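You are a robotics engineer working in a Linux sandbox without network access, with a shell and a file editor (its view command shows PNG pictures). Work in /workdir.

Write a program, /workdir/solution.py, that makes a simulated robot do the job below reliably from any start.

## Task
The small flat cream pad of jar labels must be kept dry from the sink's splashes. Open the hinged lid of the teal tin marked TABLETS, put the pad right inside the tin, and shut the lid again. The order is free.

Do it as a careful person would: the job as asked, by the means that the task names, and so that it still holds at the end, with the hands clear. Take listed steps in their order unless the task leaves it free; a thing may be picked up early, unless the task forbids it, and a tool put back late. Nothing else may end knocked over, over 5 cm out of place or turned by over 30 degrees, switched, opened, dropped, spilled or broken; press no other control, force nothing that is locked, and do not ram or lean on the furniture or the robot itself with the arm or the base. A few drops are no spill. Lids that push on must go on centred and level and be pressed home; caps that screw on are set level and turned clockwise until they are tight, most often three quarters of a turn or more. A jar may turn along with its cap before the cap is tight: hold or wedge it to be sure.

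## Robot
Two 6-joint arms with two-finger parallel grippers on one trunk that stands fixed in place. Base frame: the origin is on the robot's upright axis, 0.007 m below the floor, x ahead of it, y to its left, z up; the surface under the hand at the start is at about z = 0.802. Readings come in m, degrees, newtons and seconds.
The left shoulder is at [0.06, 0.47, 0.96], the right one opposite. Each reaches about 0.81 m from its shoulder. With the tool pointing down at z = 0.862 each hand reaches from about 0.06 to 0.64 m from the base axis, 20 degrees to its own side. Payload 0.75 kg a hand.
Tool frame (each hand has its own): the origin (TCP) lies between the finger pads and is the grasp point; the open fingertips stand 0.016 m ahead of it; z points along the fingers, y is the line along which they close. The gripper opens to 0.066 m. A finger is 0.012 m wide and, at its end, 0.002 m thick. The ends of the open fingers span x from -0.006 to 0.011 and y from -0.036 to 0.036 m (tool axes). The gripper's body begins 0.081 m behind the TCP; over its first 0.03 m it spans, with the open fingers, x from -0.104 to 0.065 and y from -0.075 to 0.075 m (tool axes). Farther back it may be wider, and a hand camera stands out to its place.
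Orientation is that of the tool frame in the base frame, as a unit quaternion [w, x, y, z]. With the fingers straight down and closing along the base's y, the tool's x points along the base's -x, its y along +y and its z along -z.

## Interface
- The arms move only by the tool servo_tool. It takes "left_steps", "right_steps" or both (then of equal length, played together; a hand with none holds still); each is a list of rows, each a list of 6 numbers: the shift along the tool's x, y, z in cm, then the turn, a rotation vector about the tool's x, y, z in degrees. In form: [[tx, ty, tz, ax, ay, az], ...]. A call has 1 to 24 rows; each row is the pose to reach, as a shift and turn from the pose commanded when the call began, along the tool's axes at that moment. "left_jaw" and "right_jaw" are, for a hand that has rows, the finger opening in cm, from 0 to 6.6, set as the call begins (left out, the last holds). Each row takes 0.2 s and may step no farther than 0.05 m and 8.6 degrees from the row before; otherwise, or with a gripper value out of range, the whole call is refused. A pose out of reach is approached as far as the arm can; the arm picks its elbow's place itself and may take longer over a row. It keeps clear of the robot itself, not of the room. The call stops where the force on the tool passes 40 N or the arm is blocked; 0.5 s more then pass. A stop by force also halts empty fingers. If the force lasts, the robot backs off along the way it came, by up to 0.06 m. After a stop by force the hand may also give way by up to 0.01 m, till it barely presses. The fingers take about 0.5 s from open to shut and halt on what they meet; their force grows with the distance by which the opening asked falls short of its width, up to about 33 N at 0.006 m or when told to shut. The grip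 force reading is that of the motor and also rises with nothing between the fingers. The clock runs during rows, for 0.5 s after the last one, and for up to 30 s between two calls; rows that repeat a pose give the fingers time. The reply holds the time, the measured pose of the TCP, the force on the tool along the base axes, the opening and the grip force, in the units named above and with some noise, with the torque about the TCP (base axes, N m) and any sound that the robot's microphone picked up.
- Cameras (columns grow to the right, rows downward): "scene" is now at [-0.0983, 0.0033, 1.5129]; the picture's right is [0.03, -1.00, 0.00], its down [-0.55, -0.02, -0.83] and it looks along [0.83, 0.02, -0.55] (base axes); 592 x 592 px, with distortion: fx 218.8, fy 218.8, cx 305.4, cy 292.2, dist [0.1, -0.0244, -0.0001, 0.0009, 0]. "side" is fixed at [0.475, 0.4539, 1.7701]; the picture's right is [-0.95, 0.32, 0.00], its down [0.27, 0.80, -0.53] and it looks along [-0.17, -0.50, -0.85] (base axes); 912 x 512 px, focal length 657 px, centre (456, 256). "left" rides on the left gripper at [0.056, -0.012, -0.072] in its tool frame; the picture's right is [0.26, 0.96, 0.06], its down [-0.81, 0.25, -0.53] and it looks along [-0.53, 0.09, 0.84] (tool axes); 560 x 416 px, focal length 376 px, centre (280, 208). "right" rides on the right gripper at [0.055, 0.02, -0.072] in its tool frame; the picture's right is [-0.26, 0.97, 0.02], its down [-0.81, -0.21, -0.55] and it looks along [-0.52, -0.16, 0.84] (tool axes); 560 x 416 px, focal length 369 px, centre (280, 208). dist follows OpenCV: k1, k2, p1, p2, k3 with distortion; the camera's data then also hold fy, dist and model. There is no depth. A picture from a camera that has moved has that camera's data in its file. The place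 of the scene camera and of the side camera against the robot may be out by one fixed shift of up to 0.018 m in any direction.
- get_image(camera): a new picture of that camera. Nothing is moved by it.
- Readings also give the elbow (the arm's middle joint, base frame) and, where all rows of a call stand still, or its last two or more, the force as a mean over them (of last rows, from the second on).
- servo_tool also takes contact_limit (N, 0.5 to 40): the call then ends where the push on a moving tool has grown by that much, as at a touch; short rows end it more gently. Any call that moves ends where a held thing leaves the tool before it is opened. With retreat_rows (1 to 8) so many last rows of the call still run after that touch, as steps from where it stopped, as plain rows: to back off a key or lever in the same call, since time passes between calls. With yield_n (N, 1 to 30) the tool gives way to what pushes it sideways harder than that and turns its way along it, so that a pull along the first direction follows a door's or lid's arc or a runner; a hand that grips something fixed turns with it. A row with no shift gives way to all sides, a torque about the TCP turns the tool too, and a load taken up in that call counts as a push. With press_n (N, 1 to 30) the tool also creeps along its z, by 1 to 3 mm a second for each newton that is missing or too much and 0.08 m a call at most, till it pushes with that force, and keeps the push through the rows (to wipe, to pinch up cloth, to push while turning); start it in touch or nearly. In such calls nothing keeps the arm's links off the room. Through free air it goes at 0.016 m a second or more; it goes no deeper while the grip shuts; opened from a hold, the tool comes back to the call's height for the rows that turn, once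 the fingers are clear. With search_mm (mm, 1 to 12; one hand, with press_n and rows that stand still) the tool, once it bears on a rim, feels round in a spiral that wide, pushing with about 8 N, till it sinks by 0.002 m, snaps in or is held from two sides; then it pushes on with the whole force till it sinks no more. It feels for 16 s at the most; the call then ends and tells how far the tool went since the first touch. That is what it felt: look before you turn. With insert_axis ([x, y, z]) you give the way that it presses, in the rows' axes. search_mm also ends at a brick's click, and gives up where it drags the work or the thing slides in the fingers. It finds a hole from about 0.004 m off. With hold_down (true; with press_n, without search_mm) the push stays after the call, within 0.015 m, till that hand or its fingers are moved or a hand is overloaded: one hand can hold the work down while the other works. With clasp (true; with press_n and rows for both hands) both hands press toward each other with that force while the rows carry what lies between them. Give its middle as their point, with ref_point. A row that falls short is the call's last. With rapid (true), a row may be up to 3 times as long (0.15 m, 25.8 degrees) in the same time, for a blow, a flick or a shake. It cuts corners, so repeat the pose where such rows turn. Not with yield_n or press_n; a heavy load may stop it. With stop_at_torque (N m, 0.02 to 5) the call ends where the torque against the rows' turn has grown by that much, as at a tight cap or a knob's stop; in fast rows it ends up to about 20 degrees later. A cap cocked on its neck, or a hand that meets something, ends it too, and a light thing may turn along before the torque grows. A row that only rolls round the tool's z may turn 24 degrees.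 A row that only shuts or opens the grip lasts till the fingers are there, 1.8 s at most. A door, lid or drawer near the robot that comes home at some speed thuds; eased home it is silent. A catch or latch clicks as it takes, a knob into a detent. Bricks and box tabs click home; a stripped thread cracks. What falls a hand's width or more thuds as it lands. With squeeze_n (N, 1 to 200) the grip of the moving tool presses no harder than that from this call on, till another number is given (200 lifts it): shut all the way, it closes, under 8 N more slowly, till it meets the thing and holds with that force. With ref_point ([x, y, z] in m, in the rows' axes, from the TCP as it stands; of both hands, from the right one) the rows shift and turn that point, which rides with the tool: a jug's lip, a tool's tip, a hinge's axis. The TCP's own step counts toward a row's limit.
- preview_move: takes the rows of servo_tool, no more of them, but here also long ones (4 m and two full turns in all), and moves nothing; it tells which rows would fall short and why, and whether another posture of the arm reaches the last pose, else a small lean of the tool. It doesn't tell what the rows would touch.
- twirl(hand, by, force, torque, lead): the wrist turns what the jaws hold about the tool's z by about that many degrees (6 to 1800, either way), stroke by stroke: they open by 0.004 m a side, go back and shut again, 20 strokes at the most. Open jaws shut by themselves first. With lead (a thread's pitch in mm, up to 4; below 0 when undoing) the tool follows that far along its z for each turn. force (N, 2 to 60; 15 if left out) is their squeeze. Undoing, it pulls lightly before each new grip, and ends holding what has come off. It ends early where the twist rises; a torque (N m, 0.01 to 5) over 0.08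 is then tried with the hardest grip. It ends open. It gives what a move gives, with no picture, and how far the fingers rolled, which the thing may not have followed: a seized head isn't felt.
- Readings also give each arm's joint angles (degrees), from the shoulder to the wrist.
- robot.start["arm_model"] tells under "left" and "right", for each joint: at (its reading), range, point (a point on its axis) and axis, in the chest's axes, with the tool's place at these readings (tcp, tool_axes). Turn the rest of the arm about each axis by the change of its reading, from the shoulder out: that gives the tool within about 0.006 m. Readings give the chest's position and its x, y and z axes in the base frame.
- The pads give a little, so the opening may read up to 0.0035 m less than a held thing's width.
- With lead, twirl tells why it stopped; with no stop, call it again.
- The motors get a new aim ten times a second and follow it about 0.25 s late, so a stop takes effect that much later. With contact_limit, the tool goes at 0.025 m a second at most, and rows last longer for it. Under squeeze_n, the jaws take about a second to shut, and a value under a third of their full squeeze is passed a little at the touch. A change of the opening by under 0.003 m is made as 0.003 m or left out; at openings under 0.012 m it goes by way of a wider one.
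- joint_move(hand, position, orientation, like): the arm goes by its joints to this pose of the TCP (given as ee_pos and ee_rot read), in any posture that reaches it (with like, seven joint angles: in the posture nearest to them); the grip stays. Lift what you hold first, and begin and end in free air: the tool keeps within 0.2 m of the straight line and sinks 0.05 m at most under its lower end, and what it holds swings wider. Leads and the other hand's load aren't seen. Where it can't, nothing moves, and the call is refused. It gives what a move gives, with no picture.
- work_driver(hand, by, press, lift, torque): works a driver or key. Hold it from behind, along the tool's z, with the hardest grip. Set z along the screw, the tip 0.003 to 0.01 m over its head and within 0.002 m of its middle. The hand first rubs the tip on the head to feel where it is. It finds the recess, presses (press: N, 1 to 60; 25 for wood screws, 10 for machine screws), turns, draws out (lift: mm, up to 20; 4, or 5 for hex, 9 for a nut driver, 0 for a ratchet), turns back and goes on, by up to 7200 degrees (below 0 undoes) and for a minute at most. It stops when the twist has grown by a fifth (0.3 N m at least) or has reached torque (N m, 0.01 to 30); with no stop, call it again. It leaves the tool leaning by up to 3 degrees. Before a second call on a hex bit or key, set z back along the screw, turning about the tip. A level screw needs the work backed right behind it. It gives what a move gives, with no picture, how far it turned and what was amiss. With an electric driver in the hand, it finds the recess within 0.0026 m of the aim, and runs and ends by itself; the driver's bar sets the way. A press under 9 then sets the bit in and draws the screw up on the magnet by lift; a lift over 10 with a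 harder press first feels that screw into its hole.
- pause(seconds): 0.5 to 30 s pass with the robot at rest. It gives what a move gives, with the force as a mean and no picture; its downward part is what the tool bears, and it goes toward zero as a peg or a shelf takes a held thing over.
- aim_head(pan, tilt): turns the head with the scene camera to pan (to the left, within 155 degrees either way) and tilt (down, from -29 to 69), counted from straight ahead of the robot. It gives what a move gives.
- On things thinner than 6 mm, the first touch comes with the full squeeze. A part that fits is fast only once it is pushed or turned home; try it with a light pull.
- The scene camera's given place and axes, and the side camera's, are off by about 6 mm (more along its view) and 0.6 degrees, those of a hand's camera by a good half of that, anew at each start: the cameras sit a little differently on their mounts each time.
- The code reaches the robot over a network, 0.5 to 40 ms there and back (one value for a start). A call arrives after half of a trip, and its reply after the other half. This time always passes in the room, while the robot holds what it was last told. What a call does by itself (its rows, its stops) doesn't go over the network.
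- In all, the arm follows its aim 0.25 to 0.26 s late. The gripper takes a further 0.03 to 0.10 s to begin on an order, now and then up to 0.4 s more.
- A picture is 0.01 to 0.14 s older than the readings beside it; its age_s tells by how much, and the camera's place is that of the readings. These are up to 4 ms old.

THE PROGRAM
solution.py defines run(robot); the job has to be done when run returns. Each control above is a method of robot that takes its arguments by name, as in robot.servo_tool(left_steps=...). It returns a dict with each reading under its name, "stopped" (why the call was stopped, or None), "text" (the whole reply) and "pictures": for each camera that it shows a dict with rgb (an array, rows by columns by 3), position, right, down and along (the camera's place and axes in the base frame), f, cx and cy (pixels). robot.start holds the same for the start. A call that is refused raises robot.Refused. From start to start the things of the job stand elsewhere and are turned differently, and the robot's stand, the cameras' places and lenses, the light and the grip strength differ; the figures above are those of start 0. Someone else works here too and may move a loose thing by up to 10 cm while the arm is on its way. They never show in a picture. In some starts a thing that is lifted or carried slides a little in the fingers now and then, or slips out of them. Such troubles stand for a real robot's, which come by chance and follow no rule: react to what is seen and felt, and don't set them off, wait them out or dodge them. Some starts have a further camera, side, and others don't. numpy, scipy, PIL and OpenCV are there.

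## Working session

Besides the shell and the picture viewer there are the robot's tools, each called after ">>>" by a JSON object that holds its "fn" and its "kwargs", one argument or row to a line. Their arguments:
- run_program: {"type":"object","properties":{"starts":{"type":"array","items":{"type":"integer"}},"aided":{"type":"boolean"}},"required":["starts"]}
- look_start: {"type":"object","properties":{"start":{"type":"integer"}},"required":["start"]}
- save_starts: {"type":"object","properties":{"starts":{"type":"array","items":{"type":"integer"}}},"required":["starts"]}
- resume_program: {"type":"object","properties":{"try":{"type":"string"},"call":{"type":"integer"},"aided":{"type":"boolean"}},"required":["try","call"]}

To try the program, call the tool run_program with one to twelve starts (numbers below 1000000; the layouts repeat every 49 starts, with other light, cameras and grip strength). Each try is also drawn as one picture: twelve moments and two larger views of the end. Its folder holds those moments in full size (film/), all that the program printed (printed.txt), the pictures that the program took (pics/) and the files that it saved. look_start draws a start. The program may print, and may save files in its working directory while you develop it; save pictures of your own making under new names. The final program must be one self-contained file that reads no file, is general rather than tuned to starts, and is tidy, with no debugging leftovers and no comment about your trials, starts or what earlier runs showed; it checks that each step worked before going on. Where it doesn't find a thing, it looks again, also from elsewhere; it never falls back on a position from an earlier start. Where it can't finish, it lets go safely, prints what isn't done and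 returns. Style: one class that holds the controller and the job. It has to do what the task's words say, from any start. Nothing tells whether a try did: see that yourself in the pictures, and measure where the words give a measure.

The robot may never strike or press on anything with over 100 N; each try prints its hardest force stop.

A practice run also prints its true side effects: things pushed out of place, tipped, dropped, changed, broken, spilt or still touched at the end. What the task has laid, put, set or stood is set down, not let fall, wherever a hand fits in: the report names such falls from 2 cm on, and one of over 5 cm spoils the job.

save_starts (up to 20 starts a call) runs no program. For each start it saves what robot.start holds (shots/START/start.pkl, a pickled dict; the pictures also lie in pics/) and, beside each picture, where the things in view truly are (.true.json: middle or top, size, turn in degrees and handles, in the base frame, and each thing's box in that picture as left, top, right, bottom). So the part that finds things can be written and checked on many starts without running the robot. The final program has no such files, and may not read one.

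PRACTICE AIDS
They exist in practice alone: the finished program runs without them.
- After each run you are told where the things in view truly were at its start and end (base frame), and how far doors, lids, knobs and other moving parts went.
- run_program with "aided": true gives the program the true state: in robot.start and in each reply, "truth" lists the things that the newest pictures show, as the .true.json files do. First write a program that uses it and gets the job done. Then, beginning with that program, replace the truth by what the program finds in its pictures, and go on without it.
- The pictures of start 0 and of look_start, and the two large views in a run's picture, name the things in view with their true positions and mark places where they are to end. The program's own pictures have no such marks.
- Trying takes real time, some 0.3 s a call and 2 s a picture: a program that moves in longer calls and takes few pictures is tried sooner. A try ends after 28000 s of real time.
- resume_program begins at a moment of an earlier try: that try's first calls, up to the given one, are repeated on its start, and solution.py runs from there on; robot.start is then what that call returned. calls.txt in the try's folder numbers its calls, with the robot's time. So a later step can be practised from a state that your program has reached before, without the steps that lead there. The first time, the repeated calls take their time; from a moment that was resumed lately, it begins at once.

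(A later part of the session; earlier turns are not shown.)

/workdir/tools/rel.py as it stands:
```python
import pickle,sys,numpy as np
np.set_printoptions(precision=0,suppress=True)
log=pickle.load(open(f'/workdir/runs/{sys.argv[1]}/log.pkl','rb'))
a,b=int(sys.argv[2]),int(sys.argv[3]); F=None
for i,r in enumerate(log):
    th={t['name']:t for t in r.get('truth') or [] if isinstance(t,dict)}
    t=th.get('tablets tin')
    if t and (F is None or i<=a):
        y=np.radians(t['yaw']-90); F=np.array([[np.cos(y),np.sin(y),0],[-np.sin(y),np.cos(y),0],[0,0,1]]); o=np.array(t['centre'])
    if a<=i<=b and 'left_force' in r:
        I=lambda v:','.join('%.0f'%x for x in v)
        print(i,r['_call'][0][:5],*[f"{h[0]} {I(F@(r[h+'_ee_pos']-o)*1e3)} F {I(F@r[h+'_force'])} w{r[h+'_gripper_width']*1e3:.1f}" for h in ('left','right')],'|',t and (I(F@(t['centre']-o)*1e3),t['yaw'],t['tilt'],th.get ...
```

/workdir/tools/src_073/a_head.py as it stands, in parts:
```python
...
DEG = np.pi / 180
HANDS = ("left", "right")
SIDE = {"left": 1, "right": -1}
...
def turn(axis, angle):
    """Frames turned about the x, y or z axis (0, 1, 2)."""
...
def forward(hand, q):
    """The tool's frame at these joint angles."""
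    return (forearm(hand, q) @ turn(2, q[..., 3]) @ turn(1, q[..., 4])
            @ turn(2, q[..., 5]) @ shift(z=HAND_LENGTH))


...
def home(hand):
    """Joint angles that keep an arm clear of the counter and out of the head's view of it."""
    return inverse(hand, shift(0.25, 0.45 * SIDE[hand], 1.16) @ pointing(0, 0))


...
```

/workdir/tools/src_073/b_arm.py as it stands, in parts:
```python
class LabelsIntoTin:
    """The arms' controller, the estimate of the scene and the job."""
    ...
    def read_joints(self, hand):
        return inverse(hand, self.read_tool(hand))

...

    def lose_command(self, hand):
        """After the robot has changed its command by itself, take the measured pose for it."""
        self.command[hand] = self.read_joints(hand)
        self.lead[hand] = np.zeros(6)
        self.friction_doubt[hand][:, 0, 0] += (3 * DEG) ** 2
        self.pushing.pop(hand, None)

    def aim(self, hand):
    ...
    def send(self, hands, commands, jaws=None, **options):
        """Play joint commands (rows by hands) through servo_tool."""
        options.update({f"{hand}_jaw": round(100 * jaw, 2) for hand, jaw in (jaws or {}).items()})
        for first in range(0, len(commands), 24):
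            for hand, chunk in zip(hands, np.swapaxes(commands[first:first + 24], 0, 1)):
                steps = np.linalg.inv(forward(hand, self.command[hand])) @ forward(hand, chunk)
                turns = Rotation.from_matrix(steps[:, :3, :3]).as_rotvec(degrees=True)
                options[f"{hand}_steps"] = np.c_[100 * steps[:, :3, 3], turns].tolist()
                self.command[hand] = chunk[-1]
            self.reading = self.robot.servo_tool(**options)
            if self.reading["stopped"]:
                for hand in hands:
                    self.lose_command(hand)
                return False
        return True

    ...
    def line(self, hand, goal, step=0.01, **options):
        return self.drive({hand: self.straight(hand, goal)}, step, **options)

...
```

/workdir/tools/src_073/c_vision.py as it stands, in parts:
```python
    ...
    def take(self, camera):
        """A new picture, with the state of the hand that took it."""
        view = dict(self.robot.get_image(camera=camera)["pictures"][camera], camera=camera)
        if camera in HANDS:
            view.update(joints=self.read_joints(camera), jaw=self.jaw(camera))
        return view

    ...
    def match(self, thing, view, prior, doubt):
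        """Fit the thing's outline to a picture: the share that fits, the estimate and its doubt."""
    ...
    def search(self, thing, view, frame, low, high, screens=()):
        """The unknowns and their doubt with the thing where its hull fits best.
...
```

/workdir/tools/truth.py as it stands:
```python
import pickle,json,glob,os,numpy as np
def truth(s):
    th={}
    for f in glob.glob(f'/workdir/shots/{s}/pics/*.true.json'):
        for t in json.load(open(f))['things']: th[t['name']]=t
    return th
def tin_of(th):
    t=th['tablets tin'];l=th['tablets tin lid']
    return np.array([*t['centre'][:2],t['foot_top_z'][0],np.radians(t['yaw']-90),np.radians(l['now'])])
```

```bash
cd /workdir && cat src/c_vision.py
```

```text
    # ---------------------------------------------------------------- seeing

    @staticmethod
    def camera_frame(picture):
        frame = np.eye(4)
        frame[:3] = np.transpose([picture[key] for key in ("right", "down", "along", "position")])
        return frame

    def take(self, camera):
        """A new picture, with the state of the hand that took it."""
        view = dict(self.robot.get_image(camera=camera)["pictures"][camera], camera=camera)
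        if camera in HANDS:
            view.update(joints=self.read_joints(camera), jaw=self.jaw(camera))
        return view

    def view_tool(self, view, x):
        return forward(view["camera"], view["joints"] + x[OFFSETS[view["camera"]]])

    def eye(self, view, x):
        """The true frame of the camera."""
        camera = view["camera"]
        error = displaced(x[MOUNT[camera]])
        if camera in HANDS:
            return self.view_tool(view, x) @ self.bracket[camera] @ error
        return self.camera_frame(view) @ error

    def project(self, view, x, points):
        """The pixels of points, and their depths."""
        local = carry(np.linalg.inv(self.eye(view, x)), points)
        depth = np.maximum(local[:, 2:], 0.005)
        plane = local[:, :2] / depth
        if view.get("dist") is not None:
            k1, k2 = view["dist"][:2]
            r2 = np.minimum((plane ** 2).sum(1, keepdims=True), 3)
            plane = plane * (1 + k1 * r2 + k2 * r2 ** 2)
        focal = [view["f"], view.get("fy") or view["f"]]
        return plane * focal + [view["cx"], view["cy"]], depth[:, 0]

    def frame(self, thing, x=None):
        """The frame in the middle of a thing's underside."""
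        x = self.x if x is None else x
        px, py, yaw = columns(x[..., PLACE[thing]])
        frame = shift(px, py, x[..., COUNTER]) @ turn(2, yaw)
        height, pitch, roll = columns(x[..., POISE])
        return frame @ shift(z=height) @ turn(1, pitch) @ turn(0, roll) if thing == "pad" else frame

    def lid_frame(self, angle, x=None):
        return self.frame("tin", x) @ shift(*HINGE) @ turn(1, -np.asarray(angle))

    def lid_up(self):
        return bool(self.x[LID] > 60 * DEG)

    def parts(self, thing, view, x):
        """The corners of each convex part of a thing."""
        if thing == "fingers":
            return [carry(self.view_tool(view, x), part) for part in fingers(view["jaw"], 2)]
        frame = self.frame(thing, x)
        if thing == "fryer":
            return [carry(frame, COUNTER_CORNERS), carry(frame, FRYER_CORNERS)]
        if thing == "pad":
            return [carry(frame, PAD_CORNERS[4:]), carry(frame, BORDER_CORNERS)]
        lid = self.lid_frame(x[..., LID], x)
        return [carry(frame, BODY_CORNERS), carry(lid, LID_CORNERS), carry(lid, TAB_CORNERS),
                carry(frame, LABEL_CORNERS), carry(lid, ROD_CORNERS)]

    def features(self, thing, view, x):
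        """The parts that show: each with its kind of likeness and the parts that may cover it."""
        if thing == "pad":
            return [(0, 0, []), (1, 1, [])][:1 + (raised(x) and self.shows_print(view, x))]
        if thing != "tin":
            return [(0, 0, [1]), (1, 0, [0])]
        eye = (np.linalg.inv(self.frame("tin", x)) @ self.eye(view, x))[:3, 3]
        features = [(0, 0, [1, 2]), (1, 0, [0, 2]), (2, 1, [])]
        if eye[0] > TIN_DEPTH / 2 + 0.15 * np.linalg.norm(eye):
            features.append((3, 2, [1, 2]))
        if eye[0] < HINGE[0] - eye[2] * max(0.15, np.sin(x[LID] - 1)) and view["camera"] in HANDS:
            features.append((4, 1, []))
        return features

    def screens(self, thing, view, x):
        """The boxes that stand between the camera and a thing."""
        fixed = [block(self.frame("fryer"), *bounds) for bounds in SCREENS]
        boxes = {"pad": fixed + self.open_tin(), "tin": fixed}
        rays = np.linspace(self.parts(thing, view, x)[0], self.eye(view, x)[:3, 3], 200)[8:].reshape(-1, 3)
        return [box for box in boxes.get(thing, []) if gap(rays, box).min() < 0.001]

    def hidden(self, view, screens):
        """The pixels that the arms and some boxes cover."""
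        mask = np.zeros(view["rgb"].shape[:2], np.uint8)
        covers = [box_corners(box) for box in screens]
        if view["camera"] in HANDS:
            covers += [carry(self.view_tool(view, self.x), part) for part in fingers(view["jaw"])]
        for corners in covers:
            pixels, depth = self.project(view, self.x, corners)
            if depth.max() > 0.01:
                cv2.fillConvexPoly(mask, cv2.convexHull(pixels.clip(-4000, 4000).astype(np.int32)), 1)
        for hand in set(HANDS) - {view["camera"]}:
            centres, radii = arm_balls(hand, self.joints(hand), self.jaw(hand))
            for pixel, depth, radius in zip(*self.project(view, self.x, centres), radii):
                if depth > radius + 0.02:
                    cv2.circle(mask, tuple(pixel.astype(int)), int(view["f"] * (radius + 0.004) / depth), 1, -1)
        return cv2.dilate(mask, np.ones((11, 11) if view["camera"] in HANDS else (3, 3))) > 0

    def likeness(self, thing, view, screens):
        """Images that step down by about one where a part of the thing ends; NaN where it is hidden."""
        smooth = cv2.GaussianBlur(view["rgb"].astype(np.float32), (0, 0), 0.7)
        red, green, blue = columns(smooth)
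        cyan = 0.6 * green + 0.4 * blue
        teal = np.clip((cyan - red) / (cyan + red + 25), -0.04, 0.2) / 0.1
        brass = np.clip((red - blue) / (red + blue + 20), -0.1, 1) / 0.25
        cream = np.log(red + 20) / 0.6
        dark = -np.log(red + green + blue + 30) / 0.5
        likeness = np.dstack([teal, brass, cream] if thing == "tin" else [cream if thing == "pad" else dark] * 3)
        if thing == "pad":
            likeness[..., 1] = cv2.dilate(ink(view["rgb"]), np.ones((3, 3))).clip(0, 2) / 2
        if thing != "fingers":
            likeness[self.hidden(view, screens)] = np.nan
        return likeness

    def outline(self, thing, view, x):
        """Points on the parts' outlines: weights of the corners, pixels, outward normals and kinds."""
        parts = self.parts(thing, view, x)
        pixels, depth = self.project(view, x, np.vstack(parts))
        first = np.cumsum([0] + [len(part) for part in parts])
        hulls = [a + cv2.convexHull(pixels[a:b].astype(np.float32), returnPoints=False).ravel()
                 for a, b in zip(first, first[1:])]
        sides = [pixels[np.roll(hull, -1)] - pixels[hull] for hull in hulls]
        lengths = [np.hypot(*side.T) + 1e-9 for side in sides]
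        outward = [side[:, ::-1] * [1, -1] / length[:, None] for side, length in zip(sides, lengths)]
        spacing = 4 if view["camera"] in HANDS or thing == "fryer" else 1.5
        found = []
        for part, kind, covers in self.features(thing, view, x):
            counts = np.minimum(lengths[part] / spacing + 0.4, 80).astype(int)
            side = np.repeat(np.arange(len(counts)), counts)
            along = np.concatenate([(np.arange(count) + 0.5) / count for count in counts])
            a, b = hulls[part][side], np.roll(hulls[part], -1)[side]
            points, normals = pixels[a] + along[:, None] * sides[part][side], outward[part][side]
            keep = np.minimum(depth[a], depth[b]) > 0.01
            if thing == "fingers":
                keep &= np.minimum(a % 8, b % 8) < 4
            for other in covers:
                beyond = (points + 0.5 * spacing * normals)[:, None] - pixels[hulls[other]]
                keep &= (beyond * outward[other]).sum(-1).max(1) > 0.3 * spacing
            share = (along * depth[a] / (along * depth[a] + (1 - along) * depth[b]))[:, None]
            weights = (1 - share) * np.eye(len(pixels))[a] + share * np.eye(len(pixels))[b]
            found.append((weights[keep], points[keep], normals[keep], np.full(keep.sum(), kind)))
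        return [np.concatenate(column) for column in zip(*found)]

    def slopes(self, thing, view, x, weights):
        """How the outline's pixels move with each unknown."""
        def pixels(state):
            return self.project(view, state, weights @ np.vstack(self.parts(thing, view, state)))[0]

        camera = view["camera"]
        used = np.r_[MOUNT[camera], OFFSETS.get(camera, slice(0, 0)), COUNTER, POISE if thing == "pad" else LID,
                     PLACE.get(thing, slice(0, 0))]
        slopes, points = np.zeros((len(weights), 2, UNKNOWNS)), pixels(x)
        for i in used:
            slopes[:, :, i] = (pixels(x + 1e-5 * np.eye(UNKNOWNS)[i]) - points) / 1e-5
        return slopes

    def coarse_match(self, likeness, points, normals, kinds, slopes, doubt):
        """The likely change of the unknowns that lays the outline best on the picture."""
        values, vectors = np.linalg.eigh(doubt)
        root = vectors * np.sqrt(values.clip(0))
        _, sizes, modes = np.linalg.svd((slopes @ root).reshape(-1, UNKNOWNS), full_matrices=False)
        basis = root @ modes[:7].T
        motion = np.float32(slopes @ basis).reshape(-1, basis.shape[1])
        blur = np.clip(sizes[0] / np.sqrt(len(points)) / 4, 0.8, 9)
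        best = np.zeros((1, basis.shape[1]), np.float32)
        for spread in (1.4, 0.6, 0.35, 0.2, 0.1):
            smooth = cv2.GaussianBlur(likeness, (0, 0), blur / 2)
            trials = best[self.random.integers(len(best), size=1000)]
            trials[20:] += spread * self.random.normal(size=trials[20:].shape)
            moved = points + (trials @ motion.T).reshape(len(trials), -1, 2)
            steps = sample(smooth, moved - blur * normals) - sample(smooth, moved + blur * normals)
            steps = np.nan_to_num(steps[:, np.arange(len(points)), kinds]).clip(-1, 1)
            best = trials[np.argsort(0.002 * (trials ** 2).sum(1) - steps.mean(1))[:6]]
            blur = max(0.8, 0.7 * blur)
        return basis @ best[0]

    @staticmethod
    def edges(colour, likeness, points, normals, kinds, reach):
        """The way along each normal to the thing's edge, and how clear that edge is."""
        way, rows = np.arange(-reach - 3, reach + 3.1, 0.5), np.arange(len(points))
        across = normals[:, None, None, ::-1] * [1, -1] * np.array([[-1], [0], [1]])
        grid = points[:, None, None] + way[:, None, None] * normals[:, None, None] + across
        colours, likes = sample(colour, grid).mean(2), sample(likeness, grid).mean(2)[rows, :, kinds]
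        contrast = np.nan_to_num(np.linalg.norm(colours[:, 8:-4] - colours[:, 4:-8], axis=-1))
        score = contrast * np.nan_to_num(likes[:, :-12] - likes[:, 12:]).clip(0, 1)
        peak = score[:, 1:-1].argmax(1) + 1
        a, b, c = (contrast[rows, peak + k] for k in (-1, 0, 1))
        fraction = np.clip(0.5 * (a - c) / np.minimum(a - 2 * b + c, -1e-6), -1, 1)
        strength = score[rows, peak]
        return way[6:-6][peak] + 0.5 * fraction, np.minimum(strength / 20, 1) * (strength > 3)

    def match(self, thing, view, prior, doubt):
        """Fit the thing's outline to a picture: the share that fits, the estimate and its doubt."""
        likeness, colour = self.likeness(thing, view, self.screens(thing, view, prior)), view["rgb"].astype(np.float32)
        if thing in ("fingers", "tin"):
            colour = 16 * np.sqrt(colour + (4 if thing == "fingers" else 20))
        x, information = prior.copy(), np.linalg.inv(doubt)
        for reach in (0, 8, 5, 3, 3) if view["camera"] in HANDS else (0, 2, 2, 1.5):
            outline = self.outline(thing, view, x)
            seen = np.isfinite(sample(likeness, outline[1])[:, 0]) if len(outline[1]) else np.zeros(0)
            if seen.sum() < 16:
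                return 0.0, prior, doubt
            weights, points, normals, kinds = (column[seen] for column in outline)
            slopes = self.slopes(thing, view, x, weights)
            places = self.pad_edges(view, x, weights, points, normals) if thing == "pad" else points[None]
            if not reach:
                few = np.arange(0, len(points), len(points) // 100 + 1)
                x += self.coarse_match(likeness, places[np.arange(len(few)) % len(places), few],
                                       normals[few], kinds[few], slopes[few], doubt)
                continue
            gaps, clarity = np.stack([self.edges(colour, likeness, at, normals, kinds, reach) for at in places], 1)
            slope = np.einsum("na,nak->nk", normals, slopes)
            scale, change = max(0.75, reach / 3), np.zeros(UNKNOWNS)
            for _ in range(5):
                miss = (gaps - slope @ change) / scale
                weight = (0.02 if thing == "fryer" else 0.15) * clarity / (1 + miss ** 2) / scale ** 2
                weight *= np.arange(len(places))[:, None] == weight.argmax(0)
                total = information + slope.T @ (weight.sum(0)[:, None] * slope)
                change = np.linalg.solve(total, slope.T @ (weight * gaps).sum(0) - information @ (x - prior))
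            x += change
        self.dbg[x.tobytes()] = (thing, view, x, points, (places + gaps[..., None] * normals).reshape(-1, 2), miss.ravel(), clarity.ravel())  # DEV
        share = ((np.abs(miss) < 1.6) * np.minimum(3 * clarity, 1)).max(0).mean()
        self.dbg[x.tobytes()] += ((x - prior) @ information @ (x - prior),)  # DEV
        if (thing == "pad" and ((x - prior) @ information @ (x - prior) > 40 or not self.pad_is_likely(view, x))
                or thing == "tin" and (self.front_votes + self.front_agrees(view, x) < 0 or self.lidless(view, x))):
            share /= 2
        return share, x, np.linalg.inv(total)

    def pad_edges(self, view, x, weights, points, normals):
        """Where the pad may seem to end: at the edge of its top or, if its side is lit, at its foot."""
        foot = self.project(view, x, carry(self.frame("pad", x), weights @ [*PAD_CORNERS[:4], *BORDER_CORNERS]))[0]
        return np.array([points, points + normals * ((foot - points) * normals).sum(1, keepdims=True).clip(0)])

    def colours(self, thing, view, x, spots):
        """The picture's colours at spots given in a thing's frame; NaN where they are hidden."""
        image = np.float32(view["rgb"])
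        image[self.hidden(view, self.screens(thing, view, x))] = np.nan
        return sample(image, self.project(view, x, carry(self.frame(thing, x), spots[:, :3]))[0])

    def shows_print(self, view, x):
        """Whether a close picture shows the pad's printed face; its back is blank."""
        spots = carry(self.frame("pad", x), grid(np.arange(-39, 40, 0.7), np.arange(-27, 28, 0.7), (6,), 0)[:, :3])
        inked = sample(ink(view["rgb"]), self.project(view, x, spots)[0]) > 1
        return view["camera"] in HANDS and bool(inked.mean() > 0.02)

    def pad_is_likely(self, view, x):
        """Whether the pad's top is light and not teal."""
        colours = self.colours("pad", view, x, grid(range(-30, 31, 6), range(-18, 19, 6), (6,), 0))
        red, green, _ = colours[np.isfinite(colours[:, 0])].T
        return len(red) > 0 and np.mean(red > np.maximum(max(40, 0.25 * red.max()), 0.8 * green)) > 0.8

    def lidless(self, view, x):
        """Whether tablets show in place of the lid's plain top; the open tin may have the outline of the shut one."""
        eye = (np.linalg.inv(self.lid_frame(x[LID], x) @ shift(LID_EDGE / 2)) @ self.eye(view, x))[:3, 3]
        spots = carry(shift(*HINGE) @ turn(1, -x[LID]), grid(range(12, 102, 6), range(-63, 64, 6), (3,), 0)[:, :3])
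        jumps = np.abs(np.diff(np.log(self.colours("tin", view, x, spots)[:, 0] + 20).reshape(15, -1)))
        return eye[2] > 0.3 * np.linalg.norm(eye) and (jumps > 0.3).sum() > max(20, 0.1 * np.isfinite(jumps).sum())

    def front_agrees(self, view, x):
        """Whether the label shows on the tin's front and not on its back: 1 or -1, and 0 if neither is in sight."""
        eye = (np.linalg.inv(self.frame("tin", x)) @ self.eye(view, x))[:3, 3]
        if abs(eye[0]) < TIN_DEPTH / 2 + 0.25 * np.linalg.norm(eye):
            return 0
        side = np.sign(eye[0])
        spots = grid([side * 500 * TIN_DEPTH], range(-50, 51, 4), (15, 21, 29), 0)
        red, green, _ = self.colours("tin", view, x, spots).T + 8
        cream = (red / green + red / 500).reshape(-1, 3).max(1)
        return side * np.sign(np.nanmedian(cream) - 1.2) if np.isfinite(cream).sum() >= 12 else 0

    def observe(self, thing, view, needed, guesses=None):
        """Take over the best fit of a thing if enough of its outline is there; gives that share."""
        fits = []
        for guess in guesses or [(self.x, self.P)] * 3:
            fits.append(self.match(thing, view, *guess))
            if fits[-1][0] > (0.95 if guesses and thing == "tin" else 0.85):
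                break
        share, x, doubt = max(fits, key=lambda fit: fit[0])
        self.note('observe', thing, view["camera"], share, x, [round(float(f[0]), 2) for f in fits])  # DEV
        if share >= needed:
            self.x, self.P = x, doubt
            self.front_votes += thing == "tin" and self.front_agrees(view, x)
        return share

    def search(self, thing, view, frame, low, high, screens=()):
        """The unknowns and their doubt with the thing where its hull fits best.

        Low and high bound its x, y and yaw in a frame, and the lid's angle.
        """
        size = {"fryer": 0.02, "tin": 0.007, "pad": 0.005}[thing] * view["f"]
        blur = max(1.2, size / np.linalg.norm((self.eye(view, self.x) - frame)[:3, 3]))
        likeness = cv2.GaussianBlur(self.likeness(thing, view, screens)[..., 0], (0, 0), blur / 2)
        directions = turn(2, np.arange(24) * np.pi / 12)[:, :2, 0]

        def unknowns(p):
            x = np.tile(self.x, (len(p), 1))
            x[:, PLACE[thing]] = np.transpose(placing(frame @ shift(*p.T[:2]) @ turn(2, p[:, 2])))
            if thing == "tin":
                x[:, LID] = p[:, 3]
            if thing == "pad":
                x[:, POISE] = self.with_pad(frame)[POISE]
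            return x

        def rate(p):
            corners = np.concatenate(self.parts(thing, view, unknowns(p))[:2], 1)
            pixels = self.project(view, self.x, corners.reshape(-1, 3))[0].reshape(len(p), -1, 2)
            hull = np.take_along_axis(pixels, (pixels @ directions.T).argmax(1)[..., None], 1)
            sides = np.roll(hull, -1, 1) - hull
            lengths = np.linalg.norm(sides, axis=-1, keepdims=True) + 1e-6
            points = hull[:, :, None] + sides[:, :, None] * np.linspace(0.1, 0.9, 5)[:, None]
            out = blur * (sides[..., ::-1] * [1, -1] / lengths)[:, :, None]
            steps = sum(np.nan_to_num(sample(likeness, points - k * out) - sample(likeness, points + k * out))
                        .clip(-2, 2) for k in (1, 3))
            return (steps * lengths).mean(2).sum(1) / lengths.sum((1, 2))

        doubt = forgotten(self.P, PLACE[thing], [0.012, 0.012, 0.08])
        if thing == "tin":
            doubt = forgotten(doubt, LID, 0.15)
        if thing == "pad":
            doubt = forgotten(doubt, POISE, TILTED if raised(self.with_pad(frame)) else FLAT)
        return unknowns(self.best(rate, low, high, 3000)[1][None])[0], doubt

    def loosen(self, index, spread):
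        """Allow for a change of some unknowns."""
        index = np.r_[index]
        self.P[index, index] += np.square(spread)

    def suppose(self, thing, frame):
        """Take a thing to be at about this frame."""
        self.x[PLACE[thing]] = placing(frame)
        self.loosen(PLACE[thing], [0.004, 0.004, 3 * DEG])
        if thing == "pad":
            self.x = self.with_pad(frame)
            self.P = forgotten(self.P, POISE, TILTED if raised(self.x) else FLAT)

    def with_pad(self, frame):
        """The estimates with the pad at a frame."""
        x = self.x.copy()
        x[PLACE["pad"]] = placing(frame)
        x[POISE] = frame[2, 3] - x[COUNTER], -np.arcsin(frame[2, 0]), np.arctan2(*frame[2, 1:3])
        return x

    def borders(self, view):
        """The frames of the pad that would explain the four-sided red lines in a picture, the best first."""
        lens = np.array([[view["f"], 0, view["cx"]], [0, view["f"], view["cy"]], [0, 0, 1.0]])
        found = []
        for line in cv2.findContours(np.uint8(ink(view["rgb"]) > 1), cv2.RETR_LIST, cv2.CHAIN_APPROX_NONE)[0]:
            hull = np.float32(cv2.convexHull(line))
            if cv2.contourArea(hull) < 1200 or len(hull) < 5:
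                continue
            for start in (0, 1):
                corners = np.roll(cv2.approxPolyN(hull, 4).reshape(4, 2), start, 0).astype(float)
                _, turns, shifts, misses = cv2.solvePnPGeneric(BORDER_CORNERS * [1, 1, 0], corners, lens, None,
                                                               flags=cv2.SOLVEPNP_IPPE)
                for turned, shifted, miss in zip(turns, shifts, np.ravel(misses)):
                    pad = self.eye(view, self.x) @ displaced(np.r_[shifted, turned].ravel()) @ shift(z=-PAD_SIZE[2])
                    if miss < 6 and pad[2, 2] > -0.15 and PAD_SIZE[2] < pad[2, 3] - self.x[COUNTER] < 0.07:
                        found.append((miss, pad))
        return [pad for _, pad in sorted(found, key=lambda pair: pair[0])[:4]]

    def guesses(self, thing, view):
        """Search a picture for a thing anew, in each way that it may stand or lie."""
        counter, tin = self.frame("fryer"), self.frame("tin")
        if thing == "fryer":
            yield from [self.search(thing, view, shift(z=self.x[COUNTER]), (0.4, -0.3, -1), (0.9, 0.5, 1))] * 2
        elif thing == "tin":
            yaw, swing = placing(np.linalg.inv(counter) @ tin)[2], np.pi / (2 if self.front_votes > 0 else 1)
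            if self.tin_place is not None:
                yield np.where(np.arange(UNKNOWNS) == LID, LID_OPEN, self.x), forgotten(self.P, LID, 0.1)
            for low, high in ((0.35, 1.75), (0, 0.35)):
                x, doubt = self.search(thing, view, counter, (-0.28, -0.24, yaw - swing, low),
                                       (-0.05, 0.2, yaw + swing, high))
                yield x, doubt
            if self.front_votes < 1:
                yield x + np.pi * np.eye(UNKNOWNS)[PLACE[thing]][2], doubt
        else:
            doubt = forgotten(self.P, np.r_[PLACE[thing], POISE], [0.005, 0.005, 0.05, 0.008, 0.12, 0.12])
            for pad in self.borders(view) if view["camera"] in HANDS else ():
                yield self.with_pad(pad), doubt
            yield self.search(thing, view, counter, (-0.28, -0.24, 0), (-0.03, 0.2, np.pi), self.tin())
            if view["camera"] in HANDS and self.lid_up():
                yield self.search(thing, view, tin @ shift(z=TABLETS_TOP), (-0.03, -0.05, 0), (0.03, 0.05, np.pi))

    def locate(self, thing, view):
        """Find a thing where it was or, if that fits clearly better, elsewhere. False if it isn't found."""
        needed, anew = {"fryer": (0.4, 0.4), "tin": (0.42, 0.52), "pad": (0.62, 0.73)}[thing]
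        share = thing in self.seen and self.observe(thing, view, needed)
        anew = max(anew, share + 0.12)
        if share < 0.8 and self.observe(thing, view, anew, self.guesses(thing, view)) >= anew:
            self.seen.add(thing)
            return True
        return share >= needed

    def refine(self, thing, view):
        """Refine the estimates by a picture of part of a thing. False if enough should show and doesn't fit."""
        points = self.outline(thing, view, self.x)[1]
        likeness = self.likeness(thing, view, self.screens(thing, view, self.x))
        shown = len(points) and np.isfinite(sample(likeness, points)[:, 0]).sum()
        return shown < 60 or self.observe(thing, view, 0.45) >= 0.45

    def look(self, hand, thing):
        """Take a close look at a thing just before touching it."""
        if not self.refine(thing, self.take(hand)) and thing == "pad":
            raise Trouble("the pad isn't where it was seen")

    def inspect(self, hand, thing, near=None):
        """Look at all of a thing with a hand's camera; near are the joint angles of a move planned for it."""
        for _ in range(3):
            self.travel(hand, self.viewpoint(hand, thing, self.joints(hand) if near is None else near), 0.035)
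            before, lid, view = self.frame(thing), self.x[LID], self.take(hand)
            if thing == "pad":
                self.refine("tin", view)
            if not self.locate(thing, view):
                break
            moved, turned = distance(before, self.frame(thing))
            if moved < 0.015 and abs(self.x[LID] - lid) < 15 * DEG and (turned < 8 * DEG or near is None):
                return
            if near is not None:
                break
        raise Trouble(f"the {thing} isn't where it was seen")

    def overlook(self):
        """Refine the tin's place with the head's camera, which doesn't drift as the arms' joints do."""
        for hand in HANDS:
            self.park(hand)
        self.loosen(PLACE["tin"], [0.008, 0.008, 0])
        self.refine("tin", self.take("scene"))
```

```bash
cd /workdir && ls runs/077_start1028/pics | grep png | head -14 | tr '\n' ' '; P=runs/077_start1028; python3 - <<'E'
import pickle,cv2,numpy as np
log=pickle.load(open('/workdir/runs/077_start1028/log.pkl','rb'))
ims=[cv2.imread('/workdir/runs/077_start1028/fit_010_tin_left.jpg'),cv2.imread('/workdir/runs/077_start1028/fit_016_tin_right.jpg')]
for i,c in ((17,'left'),(33,'right')):
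    ims.append((255*(log[i]['pictures'][c]['rgb'][:,:,::-1]/255.)**.7).astype('u1'))
cv2.imwrite('/workdir/v/a.png',np.vstack([np.hstack(ims[:2]),np.hstack(ims[2:])]))
E
echo; awk '$1>=176 && $1<=196' $P/fits.txt | cut -c1-190; python3 tools/rel.py 077_start1028 184 191
python3 - <<'E'
import glob,re,numpy as np
out=[]
for f in sorted(glob.glob('/workdir/runs/0[67]*/fits.txt')):
    L=open(f).read().split('\n')
    for i,l in enumerate(L):
        if "('hold', 0.4)" in l:
            h='left' if "0.4)  l" in l else 'right'
            looked=f'tin/{h}' in L[i-1]
            hs=[x for x in L[i:i+6] if "('hold'" in x]
            m=re.search(r'\)  [lr] (\S+) F',hs[-1])
            out.append((looked,f.split('/')[-2],[int(v) for v in m.group(1).split(',')]))
for k in (True,False):
    v=np.array([o[2] for o in out if o[0]==k]); print(k,len(v),np.percentile(v,[0,10,50,90,100],axis=0).T.round())
print([o[1:] for o in out if not o[0] or abs(o[2][0])>12 or abs(o[2][2])>7])
E
```

```text
000_left.png 000_right.png 000_scene.png 000_side.png 004_scene.png 006_left.png 009_left.png 011_left.png 017_right.png 020_right.png 021_left.png 031_scene.png 033_scene.png 035_scene.png 
176 tin/left [0.95] at 0.395 0.130 -166 z0 0.907 lid 100.6 rel [-0.  2.  5.] S2
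176 put the pad into the tin left [-1, -136] (array([-0.7305, -0.4051, -0.    ,  0.0001, -0.0075, -0.002 ,  0.0055,  0.0014, -0.5008]),)
178 tin/left [0.83, 0.83, 0.83] at 0.394 0.130 -166 z0 0.907 lid 99.9 rel [-3. -1.  1.] S3
182 pad/left [1.0] at 0.359 0.355 126 z0 0.907 lid 100.0 poise [-0. -0. -0.] rel [ 0. -6.  5.] S2
184 pad/left [0.99] at 0.358 0.355 126 z0 0.907 lid 100.1 poise [-0.  0. -0.] rel [-1. -1.  2.] S1
186 pad/left [0.99] at 0.357 0.355 126 z0 0.906 lid 100.2 poise [-0.  0. -0.] rel [ 0. -0.  0.] S2
188 STOP stopped in row 3 (left hand): the force on the tool passed its limit a [-7.5, 0.6, 2.3] [0.2, 0.5, 1.2]
189 down  l -1,0,10 F 7,-2,2 w 65.3 | tin [0.39, 0.131, 0.933] -75.0 0 lid 100.0
196 lay  l -1,1,9 F -0,7,16 w 54.7 | tin [0.39, 0.131, 0.933] -75.0 0 lid 100.0
185 servo l -20,-227,1 F -3,-0,8 w66.0 r 287,518,222 F -11,1,8 w66.0 | ('0,0,0', -75.0, 0, 100.0) 
187 servo l -21,-228,-5 F -2,-2,17 w65.1 r 287,518,222 F -10,0,8 w66.0 | ('0,0,0', -75.0, 0, 100.0) 
188 servo l -21,-227,-5 F 7,-3,2 w65.3 r 287,518,222 F -0,-0,1 w66.0 | ('0,0,0', -75.0, 0, 100.0) stopped in row 3 (left hand): the force on th
190 servo l -21,-227,-4 F 6,-1,0 w54.5 r 287,518,222 F -0,0,-0 w66.0 | ('0,0,0', -75.0, 0, 100.0) 
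191 servo l -21,-226,45 F -1,0,-11 w54.5 r 287,518,222 F 0,1,0 w66.0 | ('0,0,0', -75.0, 0, 100.0) 
True 40 [[ -5.   0.   3.   7.  17.]
 [-14.  -4.   0.   2.   5.]
 [ -6.  -1.   0.   2.   4.]]
False 4 [[  0.   0.   2.   9.  12.]
 [-11.  -8.   0.   1.   2.]
 [-35. -25.   0.   3.   3.]]
[('063_start132', [1, 0, -2]), ('063_start135', [0, 2, 3]), ('063_start135', [17, -14, -1]), ('064_start146', [3, 0, 2]), ('077_start1028', [12, -11, -35])]
```

View /workdir/v/a.png

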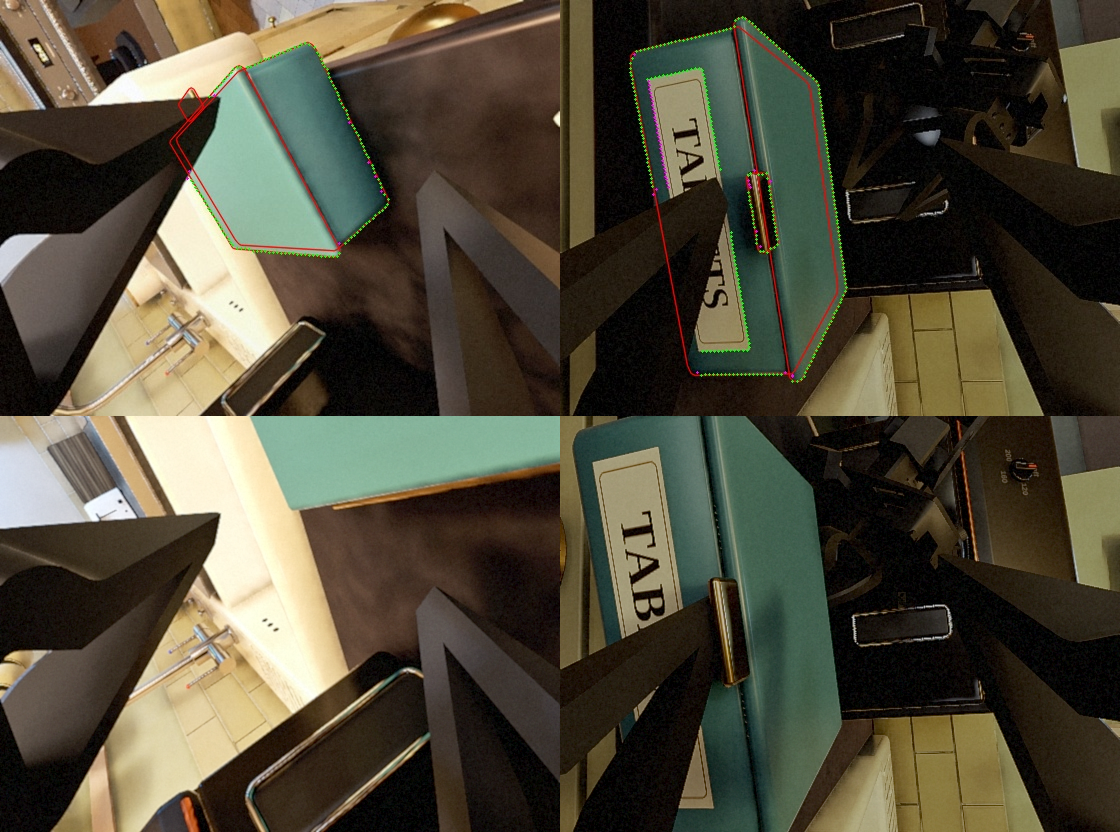

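```bash
cd /workdir && grep -H "fingers/" runs/0[5-7]*/fits.txt | sed 's/runs\///; s/\/fits.txt:[01]//' | python3 -c "
import sys,re
seen={}
for l in sys.stdin:
    m=re.match(r'\d+_start(\d+) fingers/(\w+) (\[.*?\]) mount (\[.*?\])',l)
    if m: seen[m.group(1),m.group(2)]=(max(eval(m.group(3))),m.group(4),l.split()[0])
import numpy as np
print(len(seen),np.percentile([v[0] for v in seen.values()],[0,5,10,25,50,75]))
for k,v in sorted(seen.items(),key=lambda kv:kv[1][0])[:22]: print(k,v)
"; cat tools/offbase.py; cat tools/off1.py; cat off.sh; python3 - <<'E'
import cv2,numpy as np
P='/workdir/runs/077_start1028/'
cv2.imwrite('/workdir/v/a.png',cv2.resize(np.hstack([cv2.imread(P+'fit_000_fingers_left.jpg'),cv2.imread(P+'fit_001_fingers_right.jpg')]),None,fx=1.3,fy=1.3,interpolation=cv2.INTER_CUBIC))
E
```

```text
158 [0.36  0.557 0.617 0.72  0.86  0.98 ]
('114', 'left') (0.36, '[ 8.7 -1.  -9.6]', '059_start114')
('102', 'left') (0.44, '[ 1.5 -2.9 -1.2]', '058_start102')
('143', 'left') (0.44, '[ 1.5 -2.3  4. ]', '073_start143')
('140', 'left') (0.48, '[-1.2 -0.5 -7.1]', '064_start140')
('42', 'left') (0.49, '[-2.7 -3.4 -3. ]', '057_start42')
('47', 'left') (0.5, '[-2.1 -1.1  1.4]', '052_start47')
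('138', 'left') (0.53, '[ 0.7 -0.8  0.7]', '066_start138')
('127', 'left') (0.54, '[ 4.6 -1.1  3.3]', '063_start127')
('123', 'left') (0.56, '[-0.3  1.   1.2]', '059_start123')
('115', 'left') (0.58, '[1.4 1.6 2.1]', '059_start115')
('144', 'left') (0.58, '[ 0.1  4.  -1.9]', '064_start144')
('146', 'left') (0.58, '[3.  0.  5.1]', '064_start146')
('139', 'left') (0.59, '[-1.7  0.9 -3.1]', '072_start139')
('116', 'left') (0.6, '[-0.3  7.6 -3.4]', '059_start116')
('166', 'left') (0.6, '[ 1.4 -0.5 -1.1]', '072_start166')
('13', 'left') (0.61, '[ 1.4 -0.3 -0.5]', '050_start13')
('14', 'left') (0.62, '[ 1.3  1.3 -6.1]', '057_start14')
('1028', 'left') (0.62, '[ 2.1 -0.9  5.1]', '077_start1028')
('120', 'left') (0.64, '[ 0.9  0.7 -0.3]', '063_start120')
('99', 'left') (0.65, '[ 1.9  0.3 -5.9]', '058_start99')
('168', 'left') (0.65, '[ 2.1  1.9 -1.4]', '067_start168')
('131', 'left') (0.66, '[-1.  -0.8 -3.1]', '072_start131')
import glob,sys,os
exec(open('/workdir/tools/truth.py').read())
class Fake:
    Refused=Exception
    def __init__(s,st): s.start=st; s.log=[0]
def from_truth(s):
    st=pickle.load(open(f'/workdir/shots/{s}/start.pkl','rb')); th=truth(s); t=tin_of(th)
    job=LabelsIntoTin(Fake(st))
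    job.x[PLACE['tin']]=t[[0,1,3]]; job.x[LID]=t[4]; job.x[COUNTER]=t[2]
    p=th['pad of jar labels']; job.x[PLACE['pad']]=[*p['centre'][:2],np.radians(p['yaw'])]
    class R: truth=th
    fryer_truth(R,job)
    return job
def replay(run):
    """Yields (job, view, truth) for each hand picture of a logged run, with the doubt loosened as a run would."""
    L=pickle.load(open(f'/workdir/runs/{run}/log.pkl','rb')); rec=Rec(Fake(L[0])); job=LabelsIntoTin(rec)
    for h in HANDS: job.observe('fingers',dict(L[0]['pictures'][h],camera=h,joints=job.read_joints(h),jaw=job.jaw(h)),.4)
    first=True
    for i,r in enumerate(L[1:],1):
        rec.see(r); n,k=r['_call']
        if n=='get_image':
            c=k['camera']
            if first:
                first=False; t=rec.tin(); job.x[PLACE['tin']]=t[:3]; job.x[LID]=t[3]; job.x[COUNTER]=t[4]; job.forget(np.r_[PLACE['tin'],LID,COUNTER],[.002,.002,.02,.02,.001]); job.x[PLACE['pad']]=rec.pad(); fryer_truth(rec,job)
            v=dict(r['pictures'][c],camera=c)
            if c in HANDS: v.update(joints=job.read_joints(c),jaw=job.jaw(c))
            yield i,job,v,rec
        elif 'left_ee_pos' in r:
            old={h:job.tool(h) for h in HANDS}; job.reading=r
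            for h in HANDS:
                m,t=distance(old[h],job.tool(h))
                if m>.001: job.loosen(OFFSETS[h],JOINT_DRIFT*np.sqrt(min(m+.2*t+.01,.5)))
def sheet(ims,n,scale,out='/workdir/v/a.png'):
    ims=[cv2.resize(im,None,fx=scale,fy=scale,interpolation=cv2.INTER_AREA) for im in ims]
    while len(ims)%n: ims.append(ims[0]*0)
    cv2.imwrite(out,np.vstack([np.hstack(ims[i:i+n]) for i in range(0,len(ims),n)]))
LabelsIntoTin.offline=True

def _forget(job,i,s): job.P=forgotten(job.P,i,s)
LabelsIntoTin.forget=_forget

def states(run):
    """Yields (job, state) for each locate or refine of a run."""
    job=from_truth(0)
    for s in pickle.load(open(f'/workdir/runs/{run}/states.pkl','rb')):
        job.x,job.P,job.front_votes,job.seen,job.bracket,job.reading=s['x'].copy(),s['P'].copy(),s['votes'],set(s['seen']),s['bracket'],s['reading']
        yield job,s
# offline: replay pictures of logged runs through the EKF
import glob,sys,os
exec(open('/workdir/tools/truth.py').read())
class Fake:
    Refused=Exception
    def __init__(s,L): s.start=L[0]; s.log=[0]
os.chdir('/workdir/v')
for d in sorted(glob.glob(sys.argv[1])):
    L=pickle.load(open(d+'/log.pkl','rb')); s=int(d.split('start')[-1]); th=truth(s); t=tin_of(th)
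    job=LabelsIntoTin(Fake(L)); print(d,t[:3],t[3:]/DEG)
    job.x[PLACE['tin']]=t[[0,1,3]]+[.005,-.005,.05]; job.x[LID]=0.1; job.forget(np.r_[PLACE['tin'],LID],[.01,.01,.08,.12])
    p=th['pad of jar labels']; job.x[PLACE['pad']]=[*p['centre'][:2],np.radians(p['yaw'])]; job.forget(PLACE['pad'],[.01,.01,.08])
    for h in HANDS:
        v=dict(L[0]['pictures'][h],camera=h,joints=job.read_joints(h),jaw=job.jaw(h)); t0=time.time(); job.observe('fingers',v,.4)
    prev={h:job.tool(h) for h in HANDS}
    for i,r in enumerate(L[1:],1):
        job.robot.log.append(0)
        if 'left_ee_pos' in r: job.reading=r
        for c,p in r['pictures'].items():
            if c=='side': continue
            v=dict(p,camera=c)
            if c in HANDS:
                v.update(joints=job.read_joints(c),jaw=job.jaw(c))
                m,a=distance(prev[c],job.tool(c)); prev[c]=job.tool(c)
                job.loosen(OFFSETS[c],np.array([0.7,0.9,1.0,1.2,1.2,1.5])*DEG*min(m+.2*a+.01,.5)**.5)
            t0=time.time()
            if '007' in d and c in HANDS: job.observe('fingers',v,.4)
            else: job.observe('tin',v); job.observe('pad',v)
    print('time',time.time()-t0)
#!/bin/sh
cd /workdir && cat src/[a-z]_*.py tools/dev.py tools/expbase.py tools/offbase.py $1 > /tmp/t_$$.py && shift && OMP_NUM_THREADS=1 OPENBLAS_NUM_THREADS=1 python3 /tmp/t_$$.py "$@"
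```

View /workdir/v/a.png

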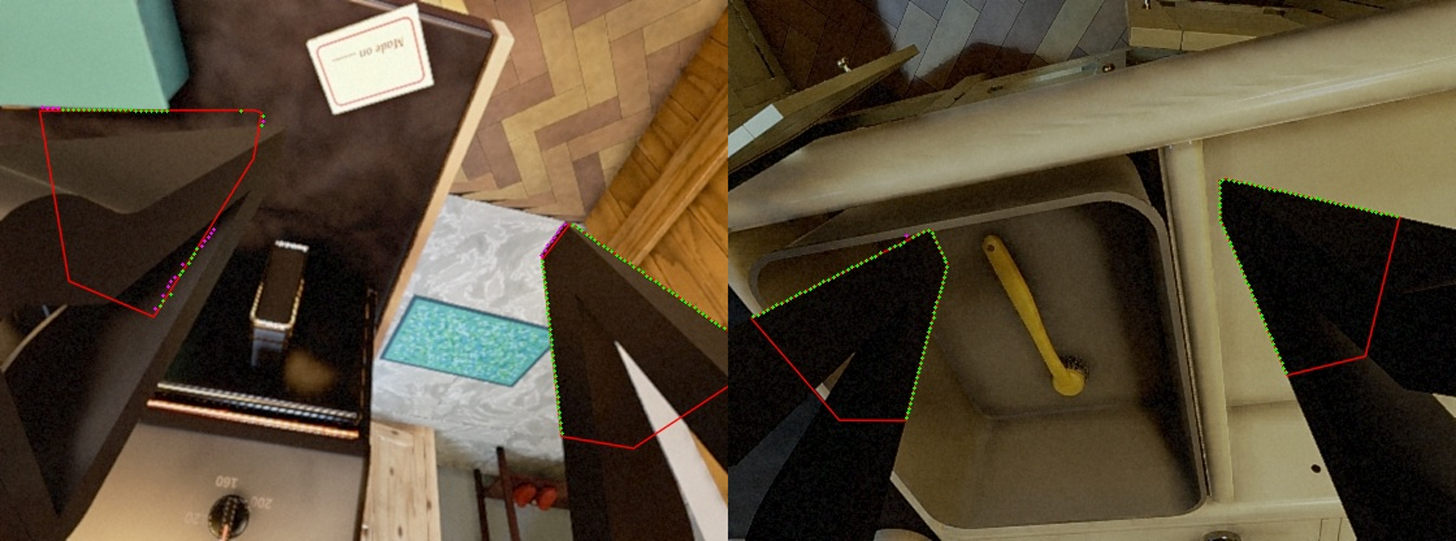

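```bash
cd /workdir && python3 - <<'E'
p='src/b_arm.py'; s=open(p).read()
s=s.replace('''            if self.reading["stopped"]:
                for hand in hands:
                    self.lose_command(hand)
                return False
''','''            if self.reading["stopped"]:
                self.lose_commands()
                return False
''')
s=s.replace('''    def lose_command(self, hand):
        """After the robot has changed its command by itself, take the measured pose for it."""
        self.command[hand] = self.read_joints(hand)
        self.lead[hand] = np.zeros(6)
        self.friction_doubt[hand][:, 0, 0] += (3 * DEG) ** 2
        self.pushing.pop(hand, None)
''','''    def lose_commands(self):
        """At a stop the robot takes the measured poses for its commands, also that of a hand that stood still."""
        for hand in HANDS:
            self.command[hand] = self.read_joints(hand)
            self.lead[hand] = np.zeros(6)
            self.friction_doubt[hand][:, 0, 0] += (3 * DEG) ** 2
        self.pushing.clear()
''')
open(p,'w').write(s)
E
grep -n "lose_command" src/*.py
cat > /tmp/cal.py <<'E'

def only_cal(job):
    for hand in HANDS:
        for heading in (0, 45, 90):
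            job.line(hand, forward(hand, home(hand)) @ turn(2, -SIDE[hand] * heading * DEG), 0.035)
            job.take(hand)
LabelsIntoTin.work = only_cal
E
./mk.sh /tmp/cal.py
```

```text
src/b_arm.py:80:    def lose_commands(self):
src/b_arm.py:132:                self.lose_commands()
```

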